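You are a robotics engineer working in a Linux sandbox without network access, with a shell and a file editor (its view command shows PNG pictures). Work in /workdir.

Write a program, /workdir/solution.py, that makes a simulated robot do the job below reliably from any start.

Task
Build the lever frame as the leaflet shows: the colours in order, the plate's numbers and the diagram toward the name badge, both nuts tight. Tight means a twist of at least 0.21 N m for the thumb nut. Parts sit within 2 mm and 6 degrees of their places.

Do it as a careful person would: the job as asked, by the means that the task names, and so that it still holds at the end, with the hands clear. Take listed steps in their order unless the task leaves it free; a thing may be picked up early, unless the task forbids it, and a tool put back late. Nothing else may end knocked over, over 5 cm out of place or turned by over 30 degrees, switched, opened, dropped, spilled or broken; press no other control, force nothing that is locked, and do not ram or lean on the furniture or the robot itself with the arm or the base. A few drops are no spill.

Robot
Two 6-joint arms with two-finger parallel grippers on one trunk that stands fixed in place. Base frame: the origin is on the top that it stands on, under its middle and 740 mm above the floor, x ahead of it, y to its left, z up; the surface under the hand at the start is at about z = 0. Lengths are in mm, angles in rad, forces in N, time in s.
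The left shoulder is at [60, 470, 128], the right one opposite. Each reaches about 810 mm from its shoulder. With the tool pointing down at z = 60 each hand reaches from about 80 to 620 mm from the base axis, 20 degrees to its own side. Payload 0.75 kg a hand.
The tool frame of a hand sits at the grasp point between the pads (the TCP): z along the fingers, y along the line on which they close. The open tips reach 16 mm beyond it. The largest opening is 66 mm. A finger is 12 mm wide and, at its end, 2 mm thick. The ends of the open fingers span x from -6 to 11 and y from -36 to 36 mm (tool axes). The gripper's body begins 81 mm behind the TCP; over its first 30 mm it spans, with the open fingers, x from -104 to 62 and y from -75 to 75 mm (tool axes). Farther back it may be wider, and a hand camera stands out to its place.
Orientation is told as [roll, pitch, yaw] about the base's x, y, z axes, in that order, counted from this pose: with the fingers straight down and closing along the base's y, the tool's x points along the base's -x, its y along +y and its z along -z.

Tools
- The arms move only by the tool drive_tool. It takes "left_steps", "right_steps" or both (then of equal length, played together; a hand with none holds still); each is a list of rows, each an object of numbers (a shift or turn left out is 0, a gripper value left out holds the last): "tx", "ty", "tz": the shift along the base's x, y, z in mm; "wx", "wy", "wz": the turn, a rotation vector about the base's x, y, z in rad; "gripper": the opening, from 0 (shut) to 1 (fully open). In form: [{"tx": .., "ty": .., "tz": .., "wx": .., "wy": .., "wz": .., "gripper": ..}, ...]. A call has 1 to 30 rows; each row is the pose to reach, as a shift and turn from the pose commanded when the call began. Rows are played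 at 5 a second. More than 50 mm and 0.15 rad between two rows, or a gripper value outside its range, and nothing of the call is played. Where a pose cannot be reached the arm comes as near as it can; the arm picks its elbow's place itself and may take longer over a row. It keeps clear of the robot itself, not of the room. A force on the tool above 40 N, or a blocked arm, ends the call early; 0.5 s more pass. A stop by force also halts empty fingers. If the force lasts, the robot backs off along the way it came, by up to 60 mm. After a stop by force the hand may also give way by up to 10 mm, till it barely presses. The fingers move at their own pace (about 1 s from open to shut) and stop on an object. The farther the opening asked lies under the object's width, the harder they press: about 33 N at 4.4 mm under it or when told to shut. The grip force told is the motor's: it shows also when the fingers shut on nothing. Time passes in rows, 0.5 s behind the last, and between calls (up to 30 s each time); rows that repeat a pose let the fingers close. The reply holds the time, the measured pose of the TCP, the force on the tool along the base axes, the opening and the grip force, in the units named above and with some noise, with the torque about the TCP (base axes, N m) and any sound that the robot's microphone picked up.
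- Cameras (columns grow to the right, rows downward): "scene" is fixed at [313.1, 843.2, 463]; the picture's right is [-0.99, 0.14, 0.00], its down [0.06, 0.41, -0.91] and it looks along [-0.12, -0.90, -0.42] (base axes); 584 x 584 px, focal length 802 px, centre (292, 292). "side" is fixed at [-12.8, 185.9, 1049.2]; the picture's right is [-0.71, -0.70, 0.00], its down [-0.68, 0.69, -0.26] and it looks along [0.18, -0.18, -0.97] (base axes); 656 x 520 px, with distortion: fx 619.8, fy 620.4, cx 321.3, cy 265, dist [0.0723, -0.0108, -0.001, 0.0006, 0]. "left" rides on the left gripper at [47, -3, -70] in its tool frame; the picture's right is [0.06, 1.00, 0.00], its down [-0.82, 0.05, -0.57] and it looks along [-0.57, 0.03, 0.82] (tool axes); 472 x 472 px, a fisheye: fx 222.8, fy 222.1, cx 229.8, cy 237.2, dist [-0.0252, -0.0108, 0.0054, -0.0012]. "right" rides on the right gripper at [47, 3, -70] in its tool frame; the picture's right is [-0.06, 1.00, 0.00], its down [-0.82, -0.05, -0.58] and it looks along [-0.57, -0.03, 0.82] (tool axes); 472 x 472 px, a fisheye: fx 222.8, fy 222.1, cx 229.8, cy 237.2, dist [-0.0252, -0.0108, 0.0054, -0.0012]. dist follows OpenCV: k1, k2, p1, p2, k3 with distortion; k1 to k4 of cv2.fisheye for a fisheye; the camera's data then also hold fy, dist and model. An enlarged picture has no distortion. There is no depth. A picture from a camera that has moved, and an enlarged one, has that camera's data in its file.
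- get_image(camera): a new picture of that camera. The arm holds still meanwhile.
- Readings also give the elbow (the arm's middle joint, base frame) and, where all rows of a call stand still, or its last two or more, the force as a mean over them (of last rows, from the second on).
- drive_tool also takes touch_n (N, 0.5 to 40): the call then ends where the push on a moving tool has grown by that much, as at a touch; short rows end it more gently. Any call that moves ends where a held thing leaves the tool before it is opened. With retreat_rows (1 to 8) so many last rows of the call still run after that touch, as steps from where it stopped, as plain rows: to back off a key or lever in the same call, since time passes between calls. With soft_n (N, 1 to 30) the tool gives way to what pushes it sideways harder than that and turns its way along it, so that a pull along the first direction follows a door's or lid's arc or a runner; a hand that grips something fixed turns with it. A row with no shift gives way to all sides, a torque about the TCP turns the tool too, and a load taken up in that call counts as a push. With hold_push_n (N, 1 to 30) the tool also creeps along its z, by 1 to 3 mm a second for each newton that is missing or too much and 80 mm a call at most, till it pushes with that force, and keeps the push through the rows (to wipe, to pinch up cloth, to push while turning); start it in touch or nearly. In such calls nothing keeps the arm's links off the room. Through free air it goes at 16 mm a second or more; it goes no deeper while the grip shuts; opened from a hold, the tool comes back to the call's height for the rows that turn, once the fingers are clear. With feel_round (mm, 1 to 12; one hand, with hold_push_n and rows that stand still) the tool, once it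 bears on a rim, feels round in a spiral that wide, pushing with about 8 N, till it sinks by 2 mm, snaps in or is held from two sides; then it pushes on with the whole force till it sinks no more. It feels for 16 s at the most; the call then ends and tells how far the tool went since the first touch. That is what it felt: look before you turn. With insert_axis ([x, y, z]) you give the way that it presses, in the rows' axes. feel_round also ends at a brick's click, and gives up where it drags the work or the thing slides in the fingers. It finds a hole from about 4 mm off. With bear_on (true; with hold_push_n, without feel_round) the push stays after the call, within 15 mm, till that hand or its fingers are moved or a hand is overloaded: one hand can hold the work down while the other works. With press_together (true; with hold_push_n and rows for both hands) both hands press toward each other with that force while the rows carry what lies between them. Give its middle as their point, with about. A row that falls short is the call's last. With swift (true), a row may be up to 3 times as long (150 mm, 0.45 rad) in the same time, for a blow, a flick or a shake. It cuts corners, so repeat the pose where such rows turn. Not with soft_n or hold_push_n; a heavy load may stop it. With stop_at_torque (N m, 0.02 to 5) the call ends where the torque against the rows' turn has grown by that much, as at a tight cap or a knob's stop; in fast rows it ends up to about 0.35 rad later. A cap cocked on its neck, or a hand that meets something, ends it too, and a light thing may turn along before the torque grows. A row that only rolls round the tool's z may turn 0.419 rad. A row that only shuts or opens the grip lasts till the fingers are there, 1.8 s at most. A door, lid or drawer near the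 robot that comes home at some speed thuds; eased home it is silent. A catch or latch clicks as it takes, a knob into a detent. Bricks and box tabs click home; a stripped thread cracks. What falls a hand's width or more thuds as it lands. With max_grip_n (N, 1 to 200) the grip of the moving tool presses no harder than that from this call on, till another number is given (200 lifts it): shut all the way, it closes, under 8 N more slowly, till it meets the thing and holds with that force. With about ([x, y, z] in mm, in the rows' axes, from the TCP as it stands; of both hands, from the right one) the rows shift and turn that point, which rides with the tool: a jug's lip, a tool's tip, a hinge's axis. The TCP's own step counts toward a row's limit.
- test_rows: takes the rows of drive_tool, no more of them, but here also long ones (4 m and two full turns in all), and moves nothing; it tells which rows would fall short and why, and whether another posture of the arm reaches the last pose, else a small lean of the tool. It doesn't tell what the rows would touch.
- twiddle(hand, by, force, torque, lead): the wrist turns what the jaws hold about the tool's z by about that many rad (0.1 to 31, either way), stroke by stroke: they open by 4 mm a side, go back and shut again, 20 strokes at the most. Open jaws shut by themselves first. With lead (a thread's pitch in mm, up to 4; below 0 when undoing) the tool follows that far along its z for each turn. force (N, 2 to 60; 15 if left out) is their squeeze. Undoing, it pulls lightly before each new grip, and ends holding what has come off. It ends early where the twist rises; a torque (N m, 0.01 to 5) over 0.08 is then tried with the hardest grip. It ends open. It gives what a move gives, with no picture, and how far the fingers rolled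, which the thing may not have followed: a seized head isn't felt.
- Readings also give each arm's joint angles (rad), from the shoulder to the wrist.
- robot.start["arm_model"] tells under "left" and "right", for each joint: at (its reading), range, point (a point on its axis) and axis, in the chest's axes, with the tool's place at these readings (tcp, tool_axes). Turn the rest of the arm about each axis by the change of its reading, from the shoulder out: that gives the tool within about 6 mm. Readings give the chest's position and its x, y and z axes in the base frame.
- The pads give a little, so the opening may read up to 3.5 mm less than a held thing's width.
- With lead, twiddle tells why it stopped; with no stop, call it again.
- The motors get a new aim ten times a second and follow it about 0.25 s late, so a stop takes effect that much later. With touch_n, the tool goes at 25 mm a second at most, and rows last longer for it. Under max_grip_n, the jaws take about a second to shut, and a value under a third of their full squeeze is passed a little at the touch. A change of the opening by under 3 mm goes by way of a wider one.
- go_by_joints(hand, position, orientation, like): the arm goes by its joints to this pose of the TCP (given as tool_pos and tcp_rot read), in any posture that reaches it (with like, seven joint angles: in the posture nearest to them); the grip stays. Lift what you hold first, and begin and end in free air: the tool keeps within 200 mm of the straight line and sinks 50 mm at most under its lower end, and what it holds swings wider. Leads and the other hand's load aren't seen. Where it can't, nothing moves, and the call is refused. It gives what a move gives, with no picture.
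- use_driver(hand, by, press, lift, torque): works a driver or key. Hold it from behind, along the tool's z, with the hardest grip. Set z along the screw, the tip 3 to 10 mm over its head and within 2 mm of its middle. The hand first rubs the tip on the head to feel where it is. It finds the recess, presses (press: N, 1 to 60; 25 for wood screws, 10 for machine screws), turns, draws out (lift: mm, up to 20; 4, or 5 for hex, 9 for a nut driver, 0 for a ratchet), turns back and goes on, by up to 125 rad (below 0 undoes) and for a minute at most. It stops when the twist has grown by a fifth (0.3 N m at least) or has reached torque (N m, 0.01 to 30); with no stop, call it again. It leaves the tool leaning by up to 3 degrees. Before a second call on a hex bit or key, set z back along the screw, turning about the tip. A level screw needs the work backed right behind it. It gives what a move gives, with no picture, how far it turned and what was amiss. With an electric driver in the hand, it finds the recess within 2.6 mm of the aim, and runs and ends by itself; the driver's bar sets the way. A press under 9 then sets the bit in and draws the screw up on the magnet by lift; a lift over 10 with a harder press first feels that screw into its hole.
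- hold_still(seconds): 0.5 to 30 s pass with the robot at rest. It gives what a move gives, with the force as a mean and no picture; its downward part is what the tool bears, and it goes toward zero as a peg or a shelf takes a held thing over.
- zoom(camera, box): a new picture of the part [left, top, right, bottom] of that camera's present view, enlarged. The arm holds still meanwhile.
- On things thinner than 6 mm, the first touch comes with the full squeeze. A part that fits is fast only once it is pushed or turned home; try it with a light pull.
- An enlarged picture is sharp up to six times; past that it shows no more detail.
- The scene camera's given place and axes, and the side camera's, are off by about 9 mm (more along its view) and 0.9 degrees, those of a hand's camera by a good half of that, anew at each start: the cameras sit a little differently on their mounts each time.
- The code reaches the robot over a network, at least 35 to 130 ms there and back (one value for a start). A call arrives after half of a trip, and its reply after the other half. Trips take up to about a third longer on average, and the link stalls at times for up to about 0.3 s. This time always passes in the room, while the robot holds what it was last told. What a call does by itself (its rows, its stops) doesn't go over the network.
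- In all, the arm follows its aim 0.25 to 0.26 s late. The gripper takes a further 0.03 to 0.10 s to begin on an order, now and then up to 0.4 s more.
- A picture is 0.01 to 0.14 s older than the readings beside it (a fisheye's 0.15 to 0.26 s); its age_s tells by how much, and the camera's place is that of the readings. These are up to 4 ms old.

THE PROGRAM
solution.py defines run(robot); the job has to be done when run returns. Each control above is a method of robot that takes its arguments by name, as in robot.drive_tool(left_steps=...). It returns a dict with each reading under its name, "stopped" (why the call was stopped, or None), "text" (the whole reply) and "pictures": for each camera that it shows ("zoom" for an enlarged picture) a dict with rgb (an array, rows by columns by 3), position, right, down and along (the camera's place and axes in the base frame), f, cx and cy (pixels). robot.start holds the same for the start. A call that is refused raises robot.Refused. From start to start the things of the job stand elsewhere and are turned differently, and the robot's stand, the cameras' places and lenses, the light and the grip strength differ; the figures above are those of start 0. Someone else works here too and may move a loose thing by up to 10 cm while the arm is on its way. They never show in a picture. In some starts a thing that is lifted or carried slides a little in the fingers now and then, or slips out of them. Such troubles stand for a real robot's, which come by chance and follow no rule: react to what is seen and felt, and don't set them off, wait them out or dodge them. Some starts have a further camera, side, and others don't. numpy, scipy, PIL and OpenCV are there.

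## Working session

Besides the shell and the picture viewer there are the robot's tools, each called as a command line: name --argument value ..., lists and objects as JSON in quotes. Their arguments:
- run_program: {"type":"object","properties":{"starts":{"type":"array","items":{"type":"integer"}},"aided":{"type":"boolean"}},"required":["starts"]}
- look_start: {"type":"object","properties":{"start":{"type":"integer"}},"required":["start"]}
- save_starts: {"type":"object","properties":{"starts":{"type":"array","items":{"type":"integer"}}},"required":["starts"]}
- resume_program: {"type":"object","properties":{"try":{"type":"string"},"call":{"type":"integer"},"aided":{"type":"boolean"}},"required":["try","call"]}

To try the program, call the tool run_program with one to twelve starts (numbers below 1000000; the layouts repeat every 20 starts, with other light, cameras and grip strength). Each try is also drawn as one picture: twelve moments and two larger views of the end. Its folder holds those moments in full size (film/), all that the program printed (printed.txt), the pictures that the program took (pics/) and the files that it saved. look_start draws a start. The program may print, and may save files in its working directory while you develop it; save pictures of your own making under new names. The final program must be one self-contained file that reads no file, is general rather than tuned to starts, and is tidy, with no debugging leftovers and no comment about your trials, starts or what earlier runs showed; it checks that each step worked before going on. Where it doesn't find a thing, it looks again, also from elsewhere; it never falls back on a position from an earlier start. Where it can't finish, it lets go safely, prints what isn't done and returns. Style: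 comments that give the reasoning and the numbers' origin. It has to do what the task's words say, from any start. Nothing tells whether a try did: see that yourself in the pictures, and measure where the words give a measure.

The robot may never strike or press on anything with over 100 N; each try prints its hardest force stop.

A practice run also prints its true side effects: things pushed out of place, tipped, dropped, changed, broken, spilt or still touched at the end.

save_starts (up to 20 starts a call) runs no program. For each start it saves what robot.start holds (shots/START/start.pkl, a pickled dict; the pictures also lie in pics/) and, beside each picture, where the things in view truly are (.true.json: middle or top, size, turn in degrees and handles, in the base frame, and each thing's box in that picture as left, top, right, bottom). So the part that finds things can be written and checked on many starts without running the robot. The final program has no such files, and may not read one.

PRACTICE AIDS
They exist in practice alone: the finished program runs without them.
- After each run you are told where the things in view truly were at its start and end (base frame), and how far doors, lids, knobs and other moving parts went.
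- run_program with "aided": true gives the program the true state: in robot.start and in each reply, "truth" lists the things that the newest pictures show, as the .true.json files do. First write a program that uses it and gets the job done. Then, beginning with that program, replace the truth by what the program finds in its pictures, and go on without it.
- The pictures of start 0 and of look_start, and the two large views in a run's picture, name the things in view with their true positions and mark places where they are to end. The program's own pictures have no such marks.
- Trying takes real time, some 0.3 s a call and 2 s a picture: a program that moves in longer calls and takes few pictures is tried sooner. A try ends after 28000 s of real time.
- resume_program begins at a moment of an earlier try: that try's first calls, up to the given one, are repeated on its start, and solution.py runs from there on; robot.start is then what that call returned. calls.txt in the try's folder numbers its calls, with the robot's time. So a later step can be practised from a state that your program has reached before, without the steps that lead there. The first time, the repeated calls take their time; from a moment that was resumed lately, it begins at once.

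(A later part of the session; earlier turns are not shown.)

```bash
cd /workdir && wc -l src/*.py && cat build.py && cat tb.py && cat mocks.sh && ls
```

```text
     2 src/dev_a.py
     2 src/dev_b.py
    16 src/dev_c.py
    29 src/dev_close.py
    54 src/dev_d.py
    37 src/dev_lever.py
    14 src/dev_settle.py
    11 src/dev_small.py
    18 src/dev_survey.py
   113 src/hooks.py
   388 src/p1_geom.py
   323 src/p2_vision.py
   308 src/p3_arm.py
   138 src/p4_bench.py
   383 src/p5_watch.py
   246 src/p6_handle.py
   294 src/p7_steps.py
  2376 total
"""python3 build.py            -> final solution.py
   python3 build.py X [ckpt]   -> dev build with hooks + src/dev_X.py (ckpt: a pickle to embed as CKPT)"""
import sys,glob,base64,zlib
parts=[open(f).read() for f in sorted(glob.glob('/workdir/src/p[0-9]*.py'))]
if len(sys.argv)>1:
    parts.append(open('/workdir/src/hooks.py').read())
    if len(sys.argv)>2: parts.append('CKPT=%r\n'%base64.b64encode(zlib.compress(open(sys.argv[2],'rb').read())))
    parts.append(open(f'/workdir/src/dev_{sys.argv[1]}.py').read())
src='\n'.join(parts); compile(src,'solution.py','exec'); open('/workdir/solution.py','w').write(src); print(len(src.splitlines()),'lines')
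"""offline: fallen search on saved whole views"""
from dev import *
import re
def cases():
    out=[]
    for d in sorted(glob.glob('runs/029_*')+glob.glob('runs/030_*')+glob.glob('runs/032_*')+glob.glob('runs/03[3-9]_*')):
        f=d+'/say.txt' if os.path.exists(d+'/say.txt') else d+'/printed.txt'
        part=None; lines=open(f).read().split('\n')
        for l in lines:
            m=re.match(r'\[(\d+) .*STEP \w+ (.*)',l)
            if m: part=m.group(2)
            m=re.match(r'\[(\d+) .*TROUBLE (fake slip|.*left the tool|.*turned or slipped)',l)
            if m: out.append((os.path.basename(d),int(m.group(1)),part))
    return out
def setup(run,n,name):
    r=Run(run); cks=[int(re.findall(r'\d+',os.path.basename(f))[0]) for f in glob.glob(r.dir+'/ck_trouble*.pkl')]
    k=min(cks,key=lambda c:abs(c-n)); job=loadjob(run,f'trouble{k}')
    for p in job.parts+[job.base]: p.__dict__.setdefault('width',0)
    part=next((p for p in job.parts if p.carrier in job.arms),None) or next((p for p in job.parts if p not in job.known),None)
    if part is None: return None
    if part in job.known: job.forget(part,True)
    return r,job,part
def centre(shape,p):
    h=shape.hull; return apply(p,(h.min(0)+h.max(0))/2)
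if __name__=='__main__':
  cs=cases(); sel=[a for a in sys.argv[1:] if not a.isdigit()]; 
  if sel: cs=[c for c in cs if any(s==c[0] for s in sel)]
  if sys.argv[-1] in '01': cs=cs[int(sys.argv[-1])::2]
  for run,n,name in cs:
    x=setup(run,n,name)
    if not x: continue
    r,job,part=x
    later=[m['n'] for m in r.looks if m['n']>n and m['gap']<55]; end=later[0] if later else 1e9
    looks=[l for l in r.looks if n<l['n']<end and l['view'][0].get('model')=='fisheye'][:3]
    for l in looks:
        view=r.view(l['view']); word=part.name.split()[0]
        tr=[t for k,ts in r.truth if n<k<=l['n']+8 and k<end for t in ts if word in t['name'] and 'board' not in t['name']]
        tr=list({tuple(t['centre']):t for t in tr}.values())
        tr=[t for t in tr if all(np.linalg.norm(centre(o.shape,o.pose)-t['centre'])>10 for o in job.known if o.shape is part.shape)]
        mid=l['tool'][:2,3]-[25,0]; t0=time.time()
        g=job.guesses(view,mid,[part],True); dt=time.time()-t0
        if not tr: print(run,n,l['n'],part.name,'no truth',len(g)); continue
        t=tr[-1]; c=np.array(t['centre']); e=view.camera[:3,3]
        def off(p):
            q=centre(part.shape,p); return np.linalg.norm(e+(q-e)*(c[2]-e[2])/(q[2]-e[2])-c)
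        k=next((i for i,p in enumerate(g) if off(p)<8),None)
        px=view.pixels(c[None]); vis=view.shows(c[None],px)[0] and not hidden(e,c[None],view.blockers)[0] and np.abs(c[:2]-mid).max()<175
        print(run[1:3],run[9:],l['n'],part.name,t['centre'],t['tilt'],'vis' if vis else 'HID','rank',k,'of',len(g),'' if k is None else f'tilt {np.degrees(tilt_of(g[k])):.0f} dz {centre(part.shape,g[k])[2]-c[2]:.0f} yaw {np.degrees(yaw_of(g[k])):.0f}/{t["yaw"]}',f'{dt:.0f}s',flush=True)
#!/bin/bash
# mocks.sh "args" "args" ... two at a time
printf '%s\n' "$@" | xargs -P2 -I{} sh -c 'OMP_NUM_THREADS=1 OPENBLAS_NUM_THREADS=1 timeout 280 python3 /workdir/mock.py {} > "/tmp/mk_{}.txt" 2>&1'
for a in "$@"; do echo "== $a"; cut -c1-200 "/tmp/mk_$a.txt" | tail -${N:-14}; done
b1.py
b2.py
b3.py
b4.py
b5.py
base_fit.pkl
build.py
bundle.py
dev.py
e.py
ed.py
fitbase.py
fitbase2.py
fitfing.py
fitkin.py
fitlever.py
lev2.pkl
lev2.py
lg.sh
lib0.py
mock.py
mocks.sh
mont.py
obs0.5.pkl
obs0.pkl
pics
poses_v.pkl
runs
shots
solution.py
src
src_old1
src_old2
src_old3
src_old4
src_old5
src_old6
start0
starts.txt
t1.py
t10.py
t11.py
t12.py
t13.py
t14.py
t15.py
t2.py
t20.py
t21.py
t22.py
t23.py
t24.py
t3.py
t30.py
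t31.py
t32.py
t33.py
t34.py
t35.py
t36.py
t4.py
t5.py
t6.py
t7.py
t8.py
t9.py
t_paint.py
ta.py
tb.py
v
vis0.py
```

```bash
cd /workdir && cat src/p1_geom.py src/p2_vision.py
```

```text
import contextlib
import functools
import itertools

import cv2
import numpy as np
from scipy.linalg import eigvalsh
from scipy.optimize import least_squares
from scipy.sparse.csgraph import dijkstra
from scipy.spatial.transform import Rotation

# ----------------------------------------------------------------------------------------------
# Poses (4 x 4 matrices, mm)
# ----------------------------------------------------------------------------------------------


def unit(v):
    return v / np.linalg.norm(v, axis=-1, keepdims=True)


def pose(shift=(0, 0, 0), turn=(0, 0, 0)):
    """A turn (rotation vector) followed by a shift."""
    m = np.eye(4)
    m[:3, :3] = cv2.Rodrigues(np.array(turn, float))[0]
    m[:3, 3] = shift
    return m


def standing(x, y, z, yaw=0.0):
    return pose((x, y, z), (0, 0, yaw))


def inverse(m):
    out = np.eye(4)
    out[:3, :3] = m[:3, :3].T
    out[:3, 3] = -m[:3, :3].T @ m[:3, 3]
    return out


def apply(m, points):
    return np.asarray(points, float) @ m[:3, :3].T + m[:3, 3]


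def turn_of(m):
    r = m[:3, :3]
    axis = np.array([r[2, 1] - r[1, 2], r[0, 2] - r[2, 0], r[1, 0] - r[0, 1]]) / 2
    sine, cosine = np.linalg.norm(axis), (np.trace(r) - 1) / 2
    if cosine < -0.99:
        return cv2.Rodrigues(np.ascontiguousarray(r))[0].ravel()
    return axis * np.arctan2(sine, cosine) / sine if sine > 1e-12 else axis


def difference(a, b):
    """The shift and the turn, in outer axes, that lead from pose b to pose a."""
    return np.r_[a[:3, 3] - b[:3, 3], turn_of(a @ inverse(b))]


def moved(m, step):
    """The inverse of difference: pose m shifted, and turned about its own origin."""
    out = pose(turn=step[3:]) @ m
    out[:3, 3] = m[:3, 3] + step[:3]
    return out


def raised(m, height):
    return pose((0, 0, height)) @ m


def yaw_of(m):
    return np.arctan2(m[1, 0], m[0, 0])


def tilt_of(m):
    return np.arccos(np.clip(m[2, 2], -1, 1))


def wrap(angle, period=2 * np.pi):
    return (angle + period / 2) % period - period / 2


def from_axes(x, y, z, origin):
    u, _, v = np.linalg.svd(np.array([x, y, z], float).T)
    m = pose(origin)
    m[:3, :3] = u @ v
    return m


# ----------------------------------------------------------------------------------------------
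# Shapes: the edges that a camera sees of a thing, and the solids that hide what lies behind it
# ----------------------------------------------------------------------------------------------

class Shape:
    def __init__(self, spacing):
        self.spacing = spacing                 # mm between two samples on an edge
        self.points = np.zeros((0, 3))
        self.tangents = np.zeros((0, 3))
        self.tubes = []                        # round bodies, whose outline depends on the view
        self.solids = np.zeros((0, 6, 4))      # six planes each; inside, n . p + d < 0
        self.hull = np.zeros((0, 3))           # points on the solids' edges, to measure clearance

    def middle(self):
        return self.hull.mean(0)

    def reach(self):
        """How far it reaches from each of the three axes through its middle."""
        out = np.abs(self.hull - self.middle).max(0)
        return np.sqrt(out @ out - out ** 2)

    def core(self):
        """Spots that show its colour. They lie inside it, so as to stay on it if its pose is off."""
        return (self.hull + self.middle) / 2

    def add(self, points, tangents):
        self.points = np.vstack([self.points, points])
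        self.tangents = np.vstack([self.tangents, tangents])

    def edge(self, a, b, sparse=1):
        a, b = np.array(a, float), np.array(b, float)
        length = np.linalg.norm(b - a)
        n = max(1, round(length / self.spacing / sparse))
        end = min(0.2, 1.0 / length)           # corners are blurred, so samples keep off them
        t = end + (1 - 2 * end) * (np.arange(n) + 0.5) / n
        self.add(a + t[:, None] * (b - a), np.tile((b - a) / length, (n, 1)))

    def rectangle(self, x, y, z, sparse=1):
        for i in (0, 1):
            self.edge((x[0], y[i], z), (x[1], y[i], z), sparse)
            self.edge((x[i], y[0], z), (x[i], y[1], z), sparse)

    def front(self, x, y, z):
        """An upright rectangle that faces along y."""
        self.posts(x, [y], z)
        for height in z:
            self.edge((x[0], y, height), (x[1], y, height))

    def posts(self, x, y, z):
        for a in x:
            for b in y:
                self.edge((a, b, z[0]), (a, b, z[1]))

    def solid(self, x, y, z, x_top=None, y_top=None):
        """A box, or a tapering one if its far end spans x_top and y_top."""
        planes = [(0, 0, -1, z[0]), (0, 0, 1, -z[1])]
        for axis, low, high in ((0, x, x_top or x), (1, y, y_top or y)):
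            for i, sign in ((0, -1), (1, 1)):
                slope = (high[i] - low[i]) / (z[1] - z[0])
                plane = np.array([0, 0, -slope, slope * z[0] - low[i]])
                plane[axis] = 1
                planes.append(sign * plane / np.hypot(1, slope))
        self.solids = np.concatenate([self.solids, [planes]])
        ends = ((x, y, z[0]), (x_top or x, y_top or y, z[1]))
        ends = np.array([[(u[i], v[j], w) for i, j in ((0, 0), (0, 1), (1, 1), (1, 0))] for u, v, w in ends])
        for a, b in zip(np.vstack([*ends, ends[0]]), np.vstack([*np.roll(ends, 1, 1), ends[1]])):
            self.hull = np.vstack([self.hull, np.linspace(a, b, 2 + int(np.linalg.norm(b - a) / 15))])
        self.hull = np.unique(self.hull.round(3), axis=0)

    def box(self, x, y, z, foot=True, sparse=1):
        self.rectangle(x, y, z[1], sparse)
        self.posts(x, y, z)
        if foot:
            self.rectangle(x, y, z[0], sparse)
        self.solid(x, y, z)

    def ring(self, x, y, z, radius):
        n = max(12, round(2 * np.pi * radius / self.spacing))
        a = np.arange(n) * 2 * np.pi / n
        out = np.c_[np.cos(a), np.sin(a), 0 * a]
        self.add([x, y, z] + radius * out, np.c_[-out[:, 1], out[:, 0], 0 * a])

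    def round_solid(self, x, y, z, radius):
        """Squares with their corners on the circle stand in for a cylinder."""
        for a in np.arange(4) * np.pi / 8:
            square = Shape(1)
            side = (-0.707 * radius, 0.707 * radius)
            square.solid(side, side, z)
            self.solids = np.concatenate([self.solids, square.solids_at(standing(x, y, 0, a))])
            self.hull = np.vstack([self.hull, apply(standing(x, y, 0, a), square.hull)])

    def tube(self, x, y, z, radius, radius_top=None):
        self.tubes.append((x, y, z, (radius, radius_top or radius)))

    def solids_at(self, place):
        return self.solids @ inverse(place)

    def samples(self, eye):
        """Points on the edges and the edges' directions, for an eye at this place."""
        points, tangents = [self.points], [self.tangents]
        for x, y, z, radii in self.tubes:
            # The outline lies where planes through the eye touch; seen end-on, a tube has none.
            taper = (radii[1] - radii[0]) / (z[1] - z[0])
            cosine = (radii[0] + taper * (eye[2] - z[0])) / max(np.hypot(eye[0] - x, eye[1] - y), 1e-6)
            aside = np.arccos(cosine) if abs(cosine) < 0.77 else np.nan
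            n = max(2, round((z[1] - z[0]) / self.spacing))
            for a in np.arctan2(eye[1] - y, eye[0] - x) + np.array([-aside, aside]):
                low, high = np.c_[x + np.cos(a) * np.array(radii), y + np.sin(a) * np.array(radii), z]
                points.append(low + (np.arange(n)[:, None] + 0.5) / n * (high - low))
                tangents.append(np.tile(unit(high - low), (n, 1)))
        return np.vstack(points), np.vstack(tangents)


def hidden(eye, points, solids):
    """Which points lie behind a solid. Solids shrink by 0.15 mm so as not to hide their own edges."""
    if not len(solids):
        return np.zeros(len(points), bool)
    start = (solids[..., :3] @ eye + solids[..., 3] + 0.15)[..., None]
    rate = solids[..., :3] @ (points - eye).T
    t = -start / np.where(np.abs(rate) < 1e-9, 1e-9, rate)
    enters = np.where(rate < 0, t, 0).max(1)
    leaves = np.where(rate >= 0, t, 1).min(1)
    return (enters < leaves).any(0)


def clearance(shape, place, other, other_place):
    """The gap between two shapes; below zero they cut into each other."""
    between = inverse(other_place) @ place
    gaps = []
    for points, body in ((apply(between, shape.hull), other), (apply(inverse(between), other.hull), shape)):
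        # Only the points nearest to the box round the body can matter.
        out = np.maximum(body.hull.min(0) - points, points - body.hull.max(0)).max(1)
        near = points[out < 30]
        if not len(near):
            gaps.append(out.min())
        else:
            beyond = body.solids[..., :3] @ near.T + body.solids[..., 3:]
            gaps.append((np.linalg.norm(beyond.clip(0), axis=1) + beyond.max(1).clip(max=0)).min())
    return min(gaps)


def span(half, middle=0.0):
    return (middle - half, middle + half)


# The kit, measured in enlarged pictures. Every part has its origin under its middle, x along the
# row of levers (from number 1 to number 6), y away from the name badge and z up.
SLAB_TOP, GRID_TOP, GROOVE_TOP, STUD_TOP = 18.0, 30.0, 32.0, 72.0
ROW_Y, GROOVE_Y, STUD_X = -18.0, 44.0, 122.0
SOCKET_X = [30.0 * (i - 2.5) for i in range(6)]
BLOCK_TOP, STEM_TOP, LEVER_TOP = 34.4, 92.5, 121.0
PILLAR_TOP, PLATE_TOP, NUT_TOP, DIAGRAM_TOP = 34.5, 5.0, 14.0, 108.0
BOARD_TOP, PLATE_REST = 6.0, 18.0


def base_shape():
    s = Shape(5)
    # The slab's edges are rounded, which takes 0.5 mm off its outline.
    s.box(span(144.4), span(59.5), (0, SLAB_TOP - 0.4), foot=False, sparse=2)
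    s.rectangle(span(144.9), span(60), 0.3, sparse=2)
    x, y, inner, z = span(94), span(28, ROW_Y), span(22.3, ROW_Y), (SLAB_TOP - 1, GRID_TOP)
    s.rectangle(x, y, GRID_TOP)
    s.rectangle(x, y, SLAB_TOP, sparse=2)
    s.solid(x, (y[0], inner[0]), z)
    s.solid(x, (inner[1], y[1]), z)
    bars = [x[0]]
    for middle in SOCKET_X:
        s.rectangle(span(9.33, middle), inner, GRID_TOP)
        bars += span(9.33, middle)
    for bar in zip(bars[::2], bars[1::2] + [x[1]]):
        s.solid(bar, y, z)
    x, y, z = span(87.9), span(12, GROOVE_Y), (SLAB_TOP - 1, GROOVE_TOP)
    inner_x, inner_y = span(80.4), span(6.4, GROOVE_Y)
    s.rectangle(x, y, GROOVE_TOP, sparse=1.5)
    s.rectangle(inner_x, inner_y, GROOVE_TOP)
    s.solid(x, (y[0], inner_y[0]), z)
    s.solid(x, (inner_y[1], y[1]), z)
    s.solid((x[0], inner_x[0]), y, z)
    s.solid((inner_x[1], x[1]), y, z)
    for x in (-STUD_X, STUD_X):
        s.tube(x, ROW_Y, (SLAB_TOP + 6, STUD_TOP - 2), 3.95)
        s.ring(x, ROW_Y, STUD_TOP - 0.1, 2.96)
        s.round_solid(x, ROW_Y, (SLAB_TOP, STUD_TOP - 1.5), 3.95)
    return s


def lever_shape():
    """Block, stem and round handle; a brass tag on the front and the catch behind tell its way round."""
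    s = Shape(2)
    s.box(span(8.9), span(21.85), (0.5, BLOCK_TOP))
    for x, low, high, z in ((2.98, (-8.3, 4.15), (-6.7, 2.3), (BLOCK_TOP, STEM_TOP)),
                            (2.04, (3.2, 5.1), (6.5, 8.4), (84, 111.6))):
        for side, i in itertools.product(span(x), (0, 1)):
            s.edge((side, low[i], z[0]), (side, high[i], z[1]), sparse=1.7)
        s.rectangle(span(x), high, z[1])
        s.solid(span(x), low, z, y_top=high)
    s.front(span(2.9), -7.8, (70.1, 84.6))
    s.tube(0, -2.07, (95, 116), 2.63, 3.5)
    s.ring(0, -2.07, LEVER_TOP - 0.2, 2.1)
    s.solid(span(2.3), span(2.3, -2.07), (STEM_TOP, LEVER_TOP - 0.2))
    s.core = np.array([(x, y, z) for x in (-5, 0, 5) for y in np.linspace(-17, 17, 6) for z in (17, 29)]
                      + [(0, -2, z) for z in range(40, 86, 5)])         # the handle is of bare steel
    return s


def pillar_shape():
    s = Shape(1.5)
    s.ring(0, 0, PILLAR_TOP - 0.3, 8.9)
    s.ring(0, 0, PILLAR_TOP - 0.3, 4.65)
    s.ring(0, 0, 0.3, 8.95)
    s.tube(0, 0, (2, PILLAR_TOP - 2), 8.95)
    s.round_solid(0, 0, (0.3, PILLAR_TOP - 0.3), 8.9)
    return s


def plate_shape():
    s = Shape(4)
    s.box(span(135.85), span(24.8), (0, PLATE_TOP), sparse=2)
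    for x in SOCKET_X:
        s.rectangle(span(5.15, x), span(11.95), PLATE_TOP)
    for x in (-STUD_X, STUD_X):
        s.ring(x, 0, PLATE_TOP, 4.75)
    s.rectangle(span(95), (-24, -14), PLATE_TOP + 0.5, sparse=2)        # the strip of numbers
    return s


def nut_shape():
    """Twelve flats, 29 mm across, two of them facing along y; under them is a narrow collar."""
    s = Shape(2)
    for a in (np.arange(12) + 0.5) * np.pi / 6:
        for z in (4.5, NUT_TOP - 0.3):
            s.edge(*[(15 * np.cos(b), 15 * np.sin(b), z) for b in (a, a + np.pi / 6)])
    for z, radius in ((NUT_TOP - 0.3, 4.35), (0.3, 4.35), (0.3, 7.9)):
        s.ring(0, 0, z, radius)
    for z, radius in (((4.5, NUT_TOP - 0.3), 14.6), ((0.3, 4.5), 7.9)):
        s.tube(0, 0, z, radius)
        s.round_solid(0, 0, z, radius)
    return s


def diagram_shape():
    """A thin panel on a thicker foot, with a light card on its face."""
    s = Shape(5)
    s.box(span(79.2), span(2.45), (16, DIAGRAM_TOP), foot=False)
    s.box(span(79.9), span(5.9), (0, 16), sparse=2)
    s.front(span(75), -2.5, (18.6, 104))
    return s


def leaflet_shape():
    """In the robot's axes: it leans back behind the work, and is only ever in the way."""
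    s = Shape(5)
    s.solid((390, 600), (-180, 280), (0, 266), x_top=(582, 600))
    return s


def trunk_shape():
    """The robot's column and its arms' feet. It keeps its hands off them, but not what they hold."""
    s = Shape(5)
    s.solid(span(50), span(50), (0, 400))
    for y in (-470, 470):
        s.solid(span(95, 60), span(95, y), (0, 72))
        s.solid(span(50, 60), span(50, y), (72, 180))
    return s


def fingers_shape(gap):
    """In tool axes. The tips are 10 mm wide, lie 3.7 mm toward the camera and meet first."""
    s = Shape(1.2)
    for sign in (-1, 1):
        def y(out):
            return sign * (gap / 2 + out)
        s.edge((8.8, y(0), 16), (-1.4, y(0), 16))
        s.edge((8.8, y(1.2), 16), (15.5, y(11.5), -14), sparse=1.3)
        s.edge((-1.4, y(0), 16), (-15.7, y(3.9), -24), sparse=1.8)
        # The solids are a little larger than the fingers, whose blurred rim misleads as well.
        s.solid((-22, 21), sorted((y(4), y(22))), (-34, 17), (-2, 9.4), sorted((y(-0.6), y(1.8))))
        s.solid((-32, 27), sorted((y(4), y(34))), (-90, -30))
    s.solid((-42, 28), span(80), (-120, -80))
    return s


@functools.cache
def hand_shape(gap):
    """The whole hand, as the fixed cameras show it: fingers, rail, fisheye and a second camera."""
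    s = fingers_shape(gap)
    s.solid((30, 66), span(14), (-92, -62))
    s.solid((-108, -30), span(27), (-140, -93))
    s.solid(span(35), span(35), (-200, -120))
    return s


BASE, LEVER, PILLAR = base_shape(), lever_shape(), pillar_shape()
PLATE, NUT, DIAGRAM = plate_shape(), nut_shape(), diagram_shape()
< truncated lines 385-458 >
...For each direction, how far each pixel lies from the nearest edge that runs that way."""
        gx = cv2.Sobel(self.image, cv2.CV_32F, 1, 0)
        gy = cv2.Sobel(self.image, cv2.CV_32F, 0, 1)
        channel = (gx ** 2 + gy ** 2).argmax(2)[..., None]
        gx, gy = (np.take_along_axis(g, channel, 2)[..., 0] for g in (gx, gy))
        edges = cv2.Canny(gx.astype(np.int16), gy.astype(np.int16), 5 * FAINTEST_EDGE,
                          8 * FAINTEST_EDGE, L2gradient=True) > 0
        angle, step = np.arctan2(gy, gx), np.pi / DIRECTIONS
        masks = [edges & (np.abs(wrap(angle - i * step, np.pi)) < 0.9 * step) for i in range(DIRECTIONS)]
        return np.array([cv2.distanceTransform(np.uint8(~mask), cv2.DIST_L2, 3) for mask in masks])

    def edge_distance(self, pixels, normals):
        sort = np.round(np.arctan2(normals[:, 1], normals[:, 0]) / np.pi * DIRECTIONS).astype(int)
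        at = np.clip(pixels + 0.5, 0, self.size - 1).astype(int)
        return self.distances[sort % DIRECTIONS, at[..., 1], at[..., 0]]

    def edge_offsets(self, pixels, normals, reach):
        """For each pixel, the signed way along its normal to the likeliest edge (NaN: none)."""
        way = np.arange(-reach - 1, reach + 1.01, 0.5)
        line = pixels[:, None] + way[:, None] * normals[:, None]
        side = 1.5 * normals[:, None, ::-1] * [1, -1]
        profile = (self.colours(line - side) + self.colours(line) + self.colours(line + side)) / 3
        slope = np.linalg.norm(profile[:, 2:] - profile[:, :-2], axis=2)
        before, here, after, way = slope[:, :-2], slope[:, 1:-1], slope[:, 2:], way[2:-2]
        peak = (here >= before) & (here > after) & (here > FAINTEST_EDGE)
        worth = np.where(peak, np.sqrt(here) * np.exp(-(way / reach) ** 2), 0)
        best = np.arange(len(pixels)), worth.argmax(1)
        bend = np.minimum(before[best] - 2 * here[best] + after[best], -1e-6)
        offsets = way[best[1]] + 0.25 * (before[best] - after[best]) / bend
        return np.where(worth[best] > 0, offsets, np.nan)


class Outline:
    """The visible edge samples of a shape in one view, and how they move with the shape."""

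    def __init__(self, view, shape, place, blockers, pivot=(0, 0, 0), chosen=None):
        points, tangents = shape.samples(apply(inverse(place), view.camera[:3, 3]))
        if chosen is None:
            chosen = np.flatnonzero(np.isfinite(points[:, 0]))
            world = apply(place, points[chosen])
            shown = view.shows(world, view.pixels(world))
            solids = np.concatenate([shape.solids_at(place), blockers, view.blockers])
            chosen = chosen[shown][~hidden(view.camera[:3, 3], world[shown], solids)]
        self.chosen = chosen = chosen[np.isfinite(points[chosen, 0])]
        points, tangents = points[chosen], tangents[chosen]
        nudged = points + 0.1 * np.vstack([np.zeros(3), np.eye(3)])[:, None]
        pixels = view.pixels(apply(place, nudged))
        self.pixels = pixels[0]
        shift = np.moveaxis(pixels[1:] - pixels[0], 0, 2) / 0.1        # pixels per mm, n x 2 x 3
        self.motion = np.concatenate([shift, np.cross((points - pivot)[:, None], shift)], 2)
        along = np.einsum("nij,nj->ni", shift, tangents)
        length = np.maximum(np.linalg.norm(along, axis=1), 1e-9)
        self.normals = along[:, ::-1] * [1, -1] / length[:, None]
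        # An edge seen end-on piles its samples on a few pixels; they count for that much less.
        self.weights = np.minimum(length / np.linalg.norm(shift, axis=(1, 2)) * 1.41, 1) ** 2

    def misfit(self, view, steps, cap, most=120):
        """Mean distance from the picture's edges (0 to 1) after each of these steps."""
        some = slice(None, None, len(self.pixels) // most + 1)
        pixels = self.pixels[some] + np.einsum("nij,kj->kni", self.motion[some], steps, optimize=True)
        far = np.minimum(view.edge_distance(pixels, self.normals[some]), cap) / cap
        return far @ self.weights[some] / self.weights[some].sum()


class Fit:
    def __init__(self, place, shown=0.0, count=0.0, weakest=0.0, information=None):
        self.pose = place
        self.shown = shown              # how many samples of the outline are in sight
        self.count = count              # how many of them lie on edges of the picture
        self.support = count / max(shown, 1)
        self.score = 2 * count - shown  # hits less misses
        self.weakest = weakest          # that share, among the edges that run the worst way
        self.information = information  # inverse covariance of shift and turn, in the part's axes


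def stepped(place, step, pivot):
    """place, shifted along its own axes and turned about its own point pivot."""
    return place @ pose(np.add(pivot, step[:3]), step[3:]) @ pose(np.negative(pivot))


def refine(views, shape, guess, spread, blockers, pivot, step, reaches):
    """Gauss-Newton on the edges' offsets, looking less and less far for each sample's edge."""
    chosen = [None] * len(views)
    for k, reach in enumerate(reaches):
        place = stepped(guess, step, pivot)
        outlines = [Outline(view, shape, place, blockers, pivot, None if k % 3 == 0 else seen)
                    for view, seen in zip(views, chosen)]
        chosen = [outline.chosen for outline in outlines]
        used = [(v, o) for v, o in zip(views, outlines) if len(o.pixels)]
        if sum(o.weights.sum() for o in outlines) < 8:
            return Fit(guess), step
        offsets = np.concatenate([v.edge_offsets(o.pixels, o.normals, reach) for v, o in used])
        rates = np.vstack([np.einsum("ni,nij->nj", o.normals, o.motion) for _, o in used])
        shares = np.concatenate([o.weights for _, o in used])
        found = np.isfinite(offsets)
        offsets = np.where(found, offsets, 0)
        # Neighbouring samples err alike, so all of them together count as 40, each good to 0.4 px.
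        trust = min(1, 40 / shares.sum()) / max(0.4, reach / 5) ** 2
        change = np.zeros(6)
        for _ in range(4):
            left = offsets - rates @ change
            weights = trust * shares * found / (1 + (left / (0.25 * reach)) ** 2)
            information = rates.T * weights @ rates
            change = np.linalg.solve(information + np.diag(spread ** -2),
                                     rates.T @ (weights * offsets) - step / spread ** 2)
        step = step + change
    hits = shares * found * np.exp(-((offsets - rates @ change) / 1.2) ** 2)
    normals = np.vstack([o.normals for _, o in used])
    weakest = eigvalsh(normals.T * hits @ normals, normals.T * shares @ normals + 1e-6 * np.eye(2))[0]
    return Fit(stepped(guess, step, pivot), shares.sum(), hits.sum(), weakest, information), step


def fit(views, shape, guess, spread, blockers=NOTHING, pivot=(0, 0, 0), starts=4):
    """The shape's pose near guess. spread: how far off guess may be (mm and rad, its own axes)."""
    spread = np.array(spread, float)
    outlines = [(v, Outline(v, shape, guess, blockers, pivot)) for v in views]
    outlines = [(v, o) for v, o in outlines if o.weights.sum() >= 4]
    if not outlines:
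        return Fit(guess)
    motion = np.concatenate([o.motion for _, o in outlines])
    apart = np.einsum("nij,nik->jk", motion, motion) / len(motion)    # mean square pixels a step

    def misfit(steps, cap):
        unlikely = 0.004 * ((steps / spread) ** 2).sum(1)
        return np.mean([o.misfit(v, steps, cap) for v, o in outlines], 0) + unlikely

    # Parallel edges make for many false fits: try poses at random, and follow the best few.
    chance = np.random.default_rng(0)
    steps = np.vstack([np.zeros(6), chance.normal(size=(1500, 6)) * spread * 1.2])
    cap = np.clip(np.sqrt(np.diag(apart) @ spread ** 2) / 2, 3, 8)
    for scale in (0.35, 0.15):
        best = steps[np.argsort(misfit(steps, cap))[:30]]
        steps = np.vstack([best, np.repeat(best, 25, 0) + chance.normal(size=(750, 6)) * spread * scale])
        cap = max(3, cap * 0.7)
    steps, fits = steps[np.argsort(misfit(steps, cap))[:300]], []
    while len(steps) and len(fits) < starts:
        found, step = refine(views, shape, guess, spread, blockers, pivot, steps[0],
                             (5, 4, 3, 2.5, 2, 2))
        fits.append((found.support - 0.002 * ((step / spread) ** 2).sum(), found))
        for tried in (steps[0], step):
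            steps = steps[np.einsum("kj,jl,kl->k", steps - tried, apart, steps - tried) > 2.0 ** 2]
    return max(fits, key=lambda pair: pair[0])[1]


def apart(a, b, shape, by=4):
    """Whether a shape at these two poses is more than one sighting of the same thing."""
    if shape in ROUND_SHAPES:                   # their yaw makes no difference
        a, b = (apply(m, [(0, 0, 0), (0, 0, shape.hull[:, 2].max())]) for m in (a, b))
        return np.abs(a.mean(0) - b.mean(0)).max() > by or abs(unit(a[1] - a[0]) @ unit(b[1] - b[0])) < 0.95
    step = difference(a, b)
    return np.linalg.norm(step[:3]) > by or np.linalg.norm(step[3:]) > by / 27


@functools.cache
def aspects(shape):
    """200 directions spread all round a shape, and 64 samples of the edges that show from each."""
    k = np.arange(200) + 0.5
    z, turn = 1 - k / 100, k * np.pi * (3 - np.sqrt(5))
    directions = np.c_[np.sqrt(1 - z * z) * np.cos(turn), np.sqrt(1 - z * z) * np.sin(turn), z]
    samples = []
    for eye in shape.middle + 260 * directions:
        edges = np.array(shape.samples(eye))
        points, tangents = edges = edges[:, np.isfinite(edges[0, :, 0])]
        length = np.linalg.norm(np.cross(tangents, unit(points - eye)), axis=1)
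        along = np.cumsum(length ** 2 * ~hidden(eye, points, shape.solids))
        samples.append(edges[:, np.searchsorted(along, (np.arange(64) + 0.5) / 64 * along[-1])])
    return directions, np.array(samples)


class Search:
    """Tries very many poses of a shape in a whole view, by looking each sample's misfit up in maps:
    one for each direction of an edge, and one of how unlike the shape's own the colour is."""

    RIM = 80        # pixels added round the maps, so that no shifted sample falls off them

    def __init__(self, view, shape, blockers, unlike=None):
        self.view, self.shape = view, shape
        self.core = shape.core[np.linspace(0, len(shape.core) - 1, 24).astype(int)]
        colour = np.zeros(view.size) if unlike is None else np.clip(unlike - 0.6, 0, 1)
        maps = np.concatenate([np.minimum(view.distances / 4, 1), [colour]])
        # Where tall things are in the way, a sample counts as it would among chance edges.
        maps[:, view.covered(np.concatenate([blockers, view.blockers]), 40)] = 0.6
        rim = (self.RIM, self.RIM)
        self.maps = np.pad(np.uint8(100 * maps), ((0, 0), rim, rim), constant_values=60)

    def cells(self, pixels):
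        """Where in the first map these pixels are."""
        return np.int32(pixels.clip(0, self.view.size - 1) + self.RIM + 0.5) @ self.maps.strides[:0:-1]

    def misfits(self, places, ticks=None):
        """For each pose, shifted by each of ticks along x and along y, the misfit (0 to 200)."""
        directions, samples = aspects(self.shape)
        turns, origins = places[:, :3, :3], places[:, None, :3, 3]
        eyes = (self.view.camera[:3, 3] - origins) @ turns - self.shape.middle
        turns = turns.swapaxes(1, 2)
        edges = samples[(eyes[:, 0] @ directions.T).argmax(1)] @ turns[:, None]
        points = np.concatenate([edges[:, 0], self.core @ turns], 1) + origins
        pixels = self.view.pixels(points)
        along = self.view.pixels(points[:, :64] + edges[:, 1]) - pixels[:, :64]
        sort = np.full(points.shape[:2], DIRECTIONS)
        sort[:, :64] = np.round(np.arctan2(along[..., 0], -along[..., 1]) / np.pi * DIRECTIONS) % DIRECTIONS
        cells = sort * self.maps.strides[0] + self.cells(pixels)
        if ticks is not None:
            shifts = [np.multiply.outer(self.view.pixels(points + way) - pixels, ticks) for way in np.eye(3)[:2]]
            x, y = (self.maps.strides[:0:-1] @ np.int32(shift.clip(-self.RIM / 2, self.RIM / 2).round())
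                    for shift in shifts)
            cells = (cells[..., None] + x)[..., None] + y[:, :, None]
        found = self.maps.take(cells)
        return found[:, :64].sum(1, np.uint16) / 64 + found[:, 64:].sum(1, np.uint16) / len(self.core)

    def anywhere(self, rests, yaws, middle, half):
        """Poses in a square of the table, the likeliest first.

        rests: the shape's poses on the spot (how it lies, how high) before it is turned by one of yaws."""
        tile = 50.0                             # over this width a shape's look hardly changes
        ticks = np.arange(-tile / 2, tile / 2, 2.5)
        room = np.stack(np.meshgrid(ticks, ticks, (15, 50, 100)), -1)
        count = int(np.ceil(2 * half / tile))
        lies = np.array([standing(0, 0, 0, yaw) @ rest for rest in rests for yaw in yaws
                         if self.shape not in ROUND_SHAPES or abs(rest[2, 2]) < 0.99 or yaw < yaws[0] + 0.4])
        found = []
        for index in np.ndindex(count, count):
            spot = np.r_[middle + (np.array(index) - (count - 1) / 2) * tile, 0]
            if self.maps[-1].take(self.cells(self.view.pixels(spot + room))).min() > 30:
                continue                        # nothing of its colour shows here
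            for places in np.array_split(pose(spot) @ lies, len(lies) // 20 + 1):
                misfits = self.misfits(places, ticks).reshape(len(places), -1)
                places[:, :2, 3] += ticks[np.transpose(np.divmod(misfits.argmin(1), len(ticks)))]
                found += zip(misfits.min(1), places)
        return [place for _, place in sorted(found, key=lambda pair: pair[0])]

    def any_way(self, place):
        """The least misfit near this pose, however the shape leans, and the pose that has it."""
        chance, places, middle = np.random.default_rng(0), place[None], self.shape.middle
        spread = np.r_[4, 4, 4, np.minimum(9 / self.shape.reach, 0.3)]
        for scale in (1, 0.7, 0.5, 0.3, 0.2):
            steps = chance.normal(size=(600, 6)) * spread * scale
            nudges = np.tile(np.eye(4), (600, 1, 1))
            nudges[:, :3, :3] = Rotation.from_rotvec(steps[:, 3:]).as_matrix()
            nudges[:, :3, 3] = steps[:, :3] + middle - nudges[:, :3, :3] @ middle
            places = np.concatenate([places, np.resize(places, nudges.shape) @ nudges])
            misfits = self.misfits(places)
            places = places[np.argsort(misfits)[:12]]
        return misfits.min(), places[0]


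def distinct(places, shape, most, possible=None):
    """The first few of these poses that differ from each other and are possible."""
    kept = []
    for place in places[:2000]:
        if len(kept) < most and all(apart(place, other, shape, 8) for other in kept):
            if possible is None or possible(place):
                kept.append(place)
    return kept
```

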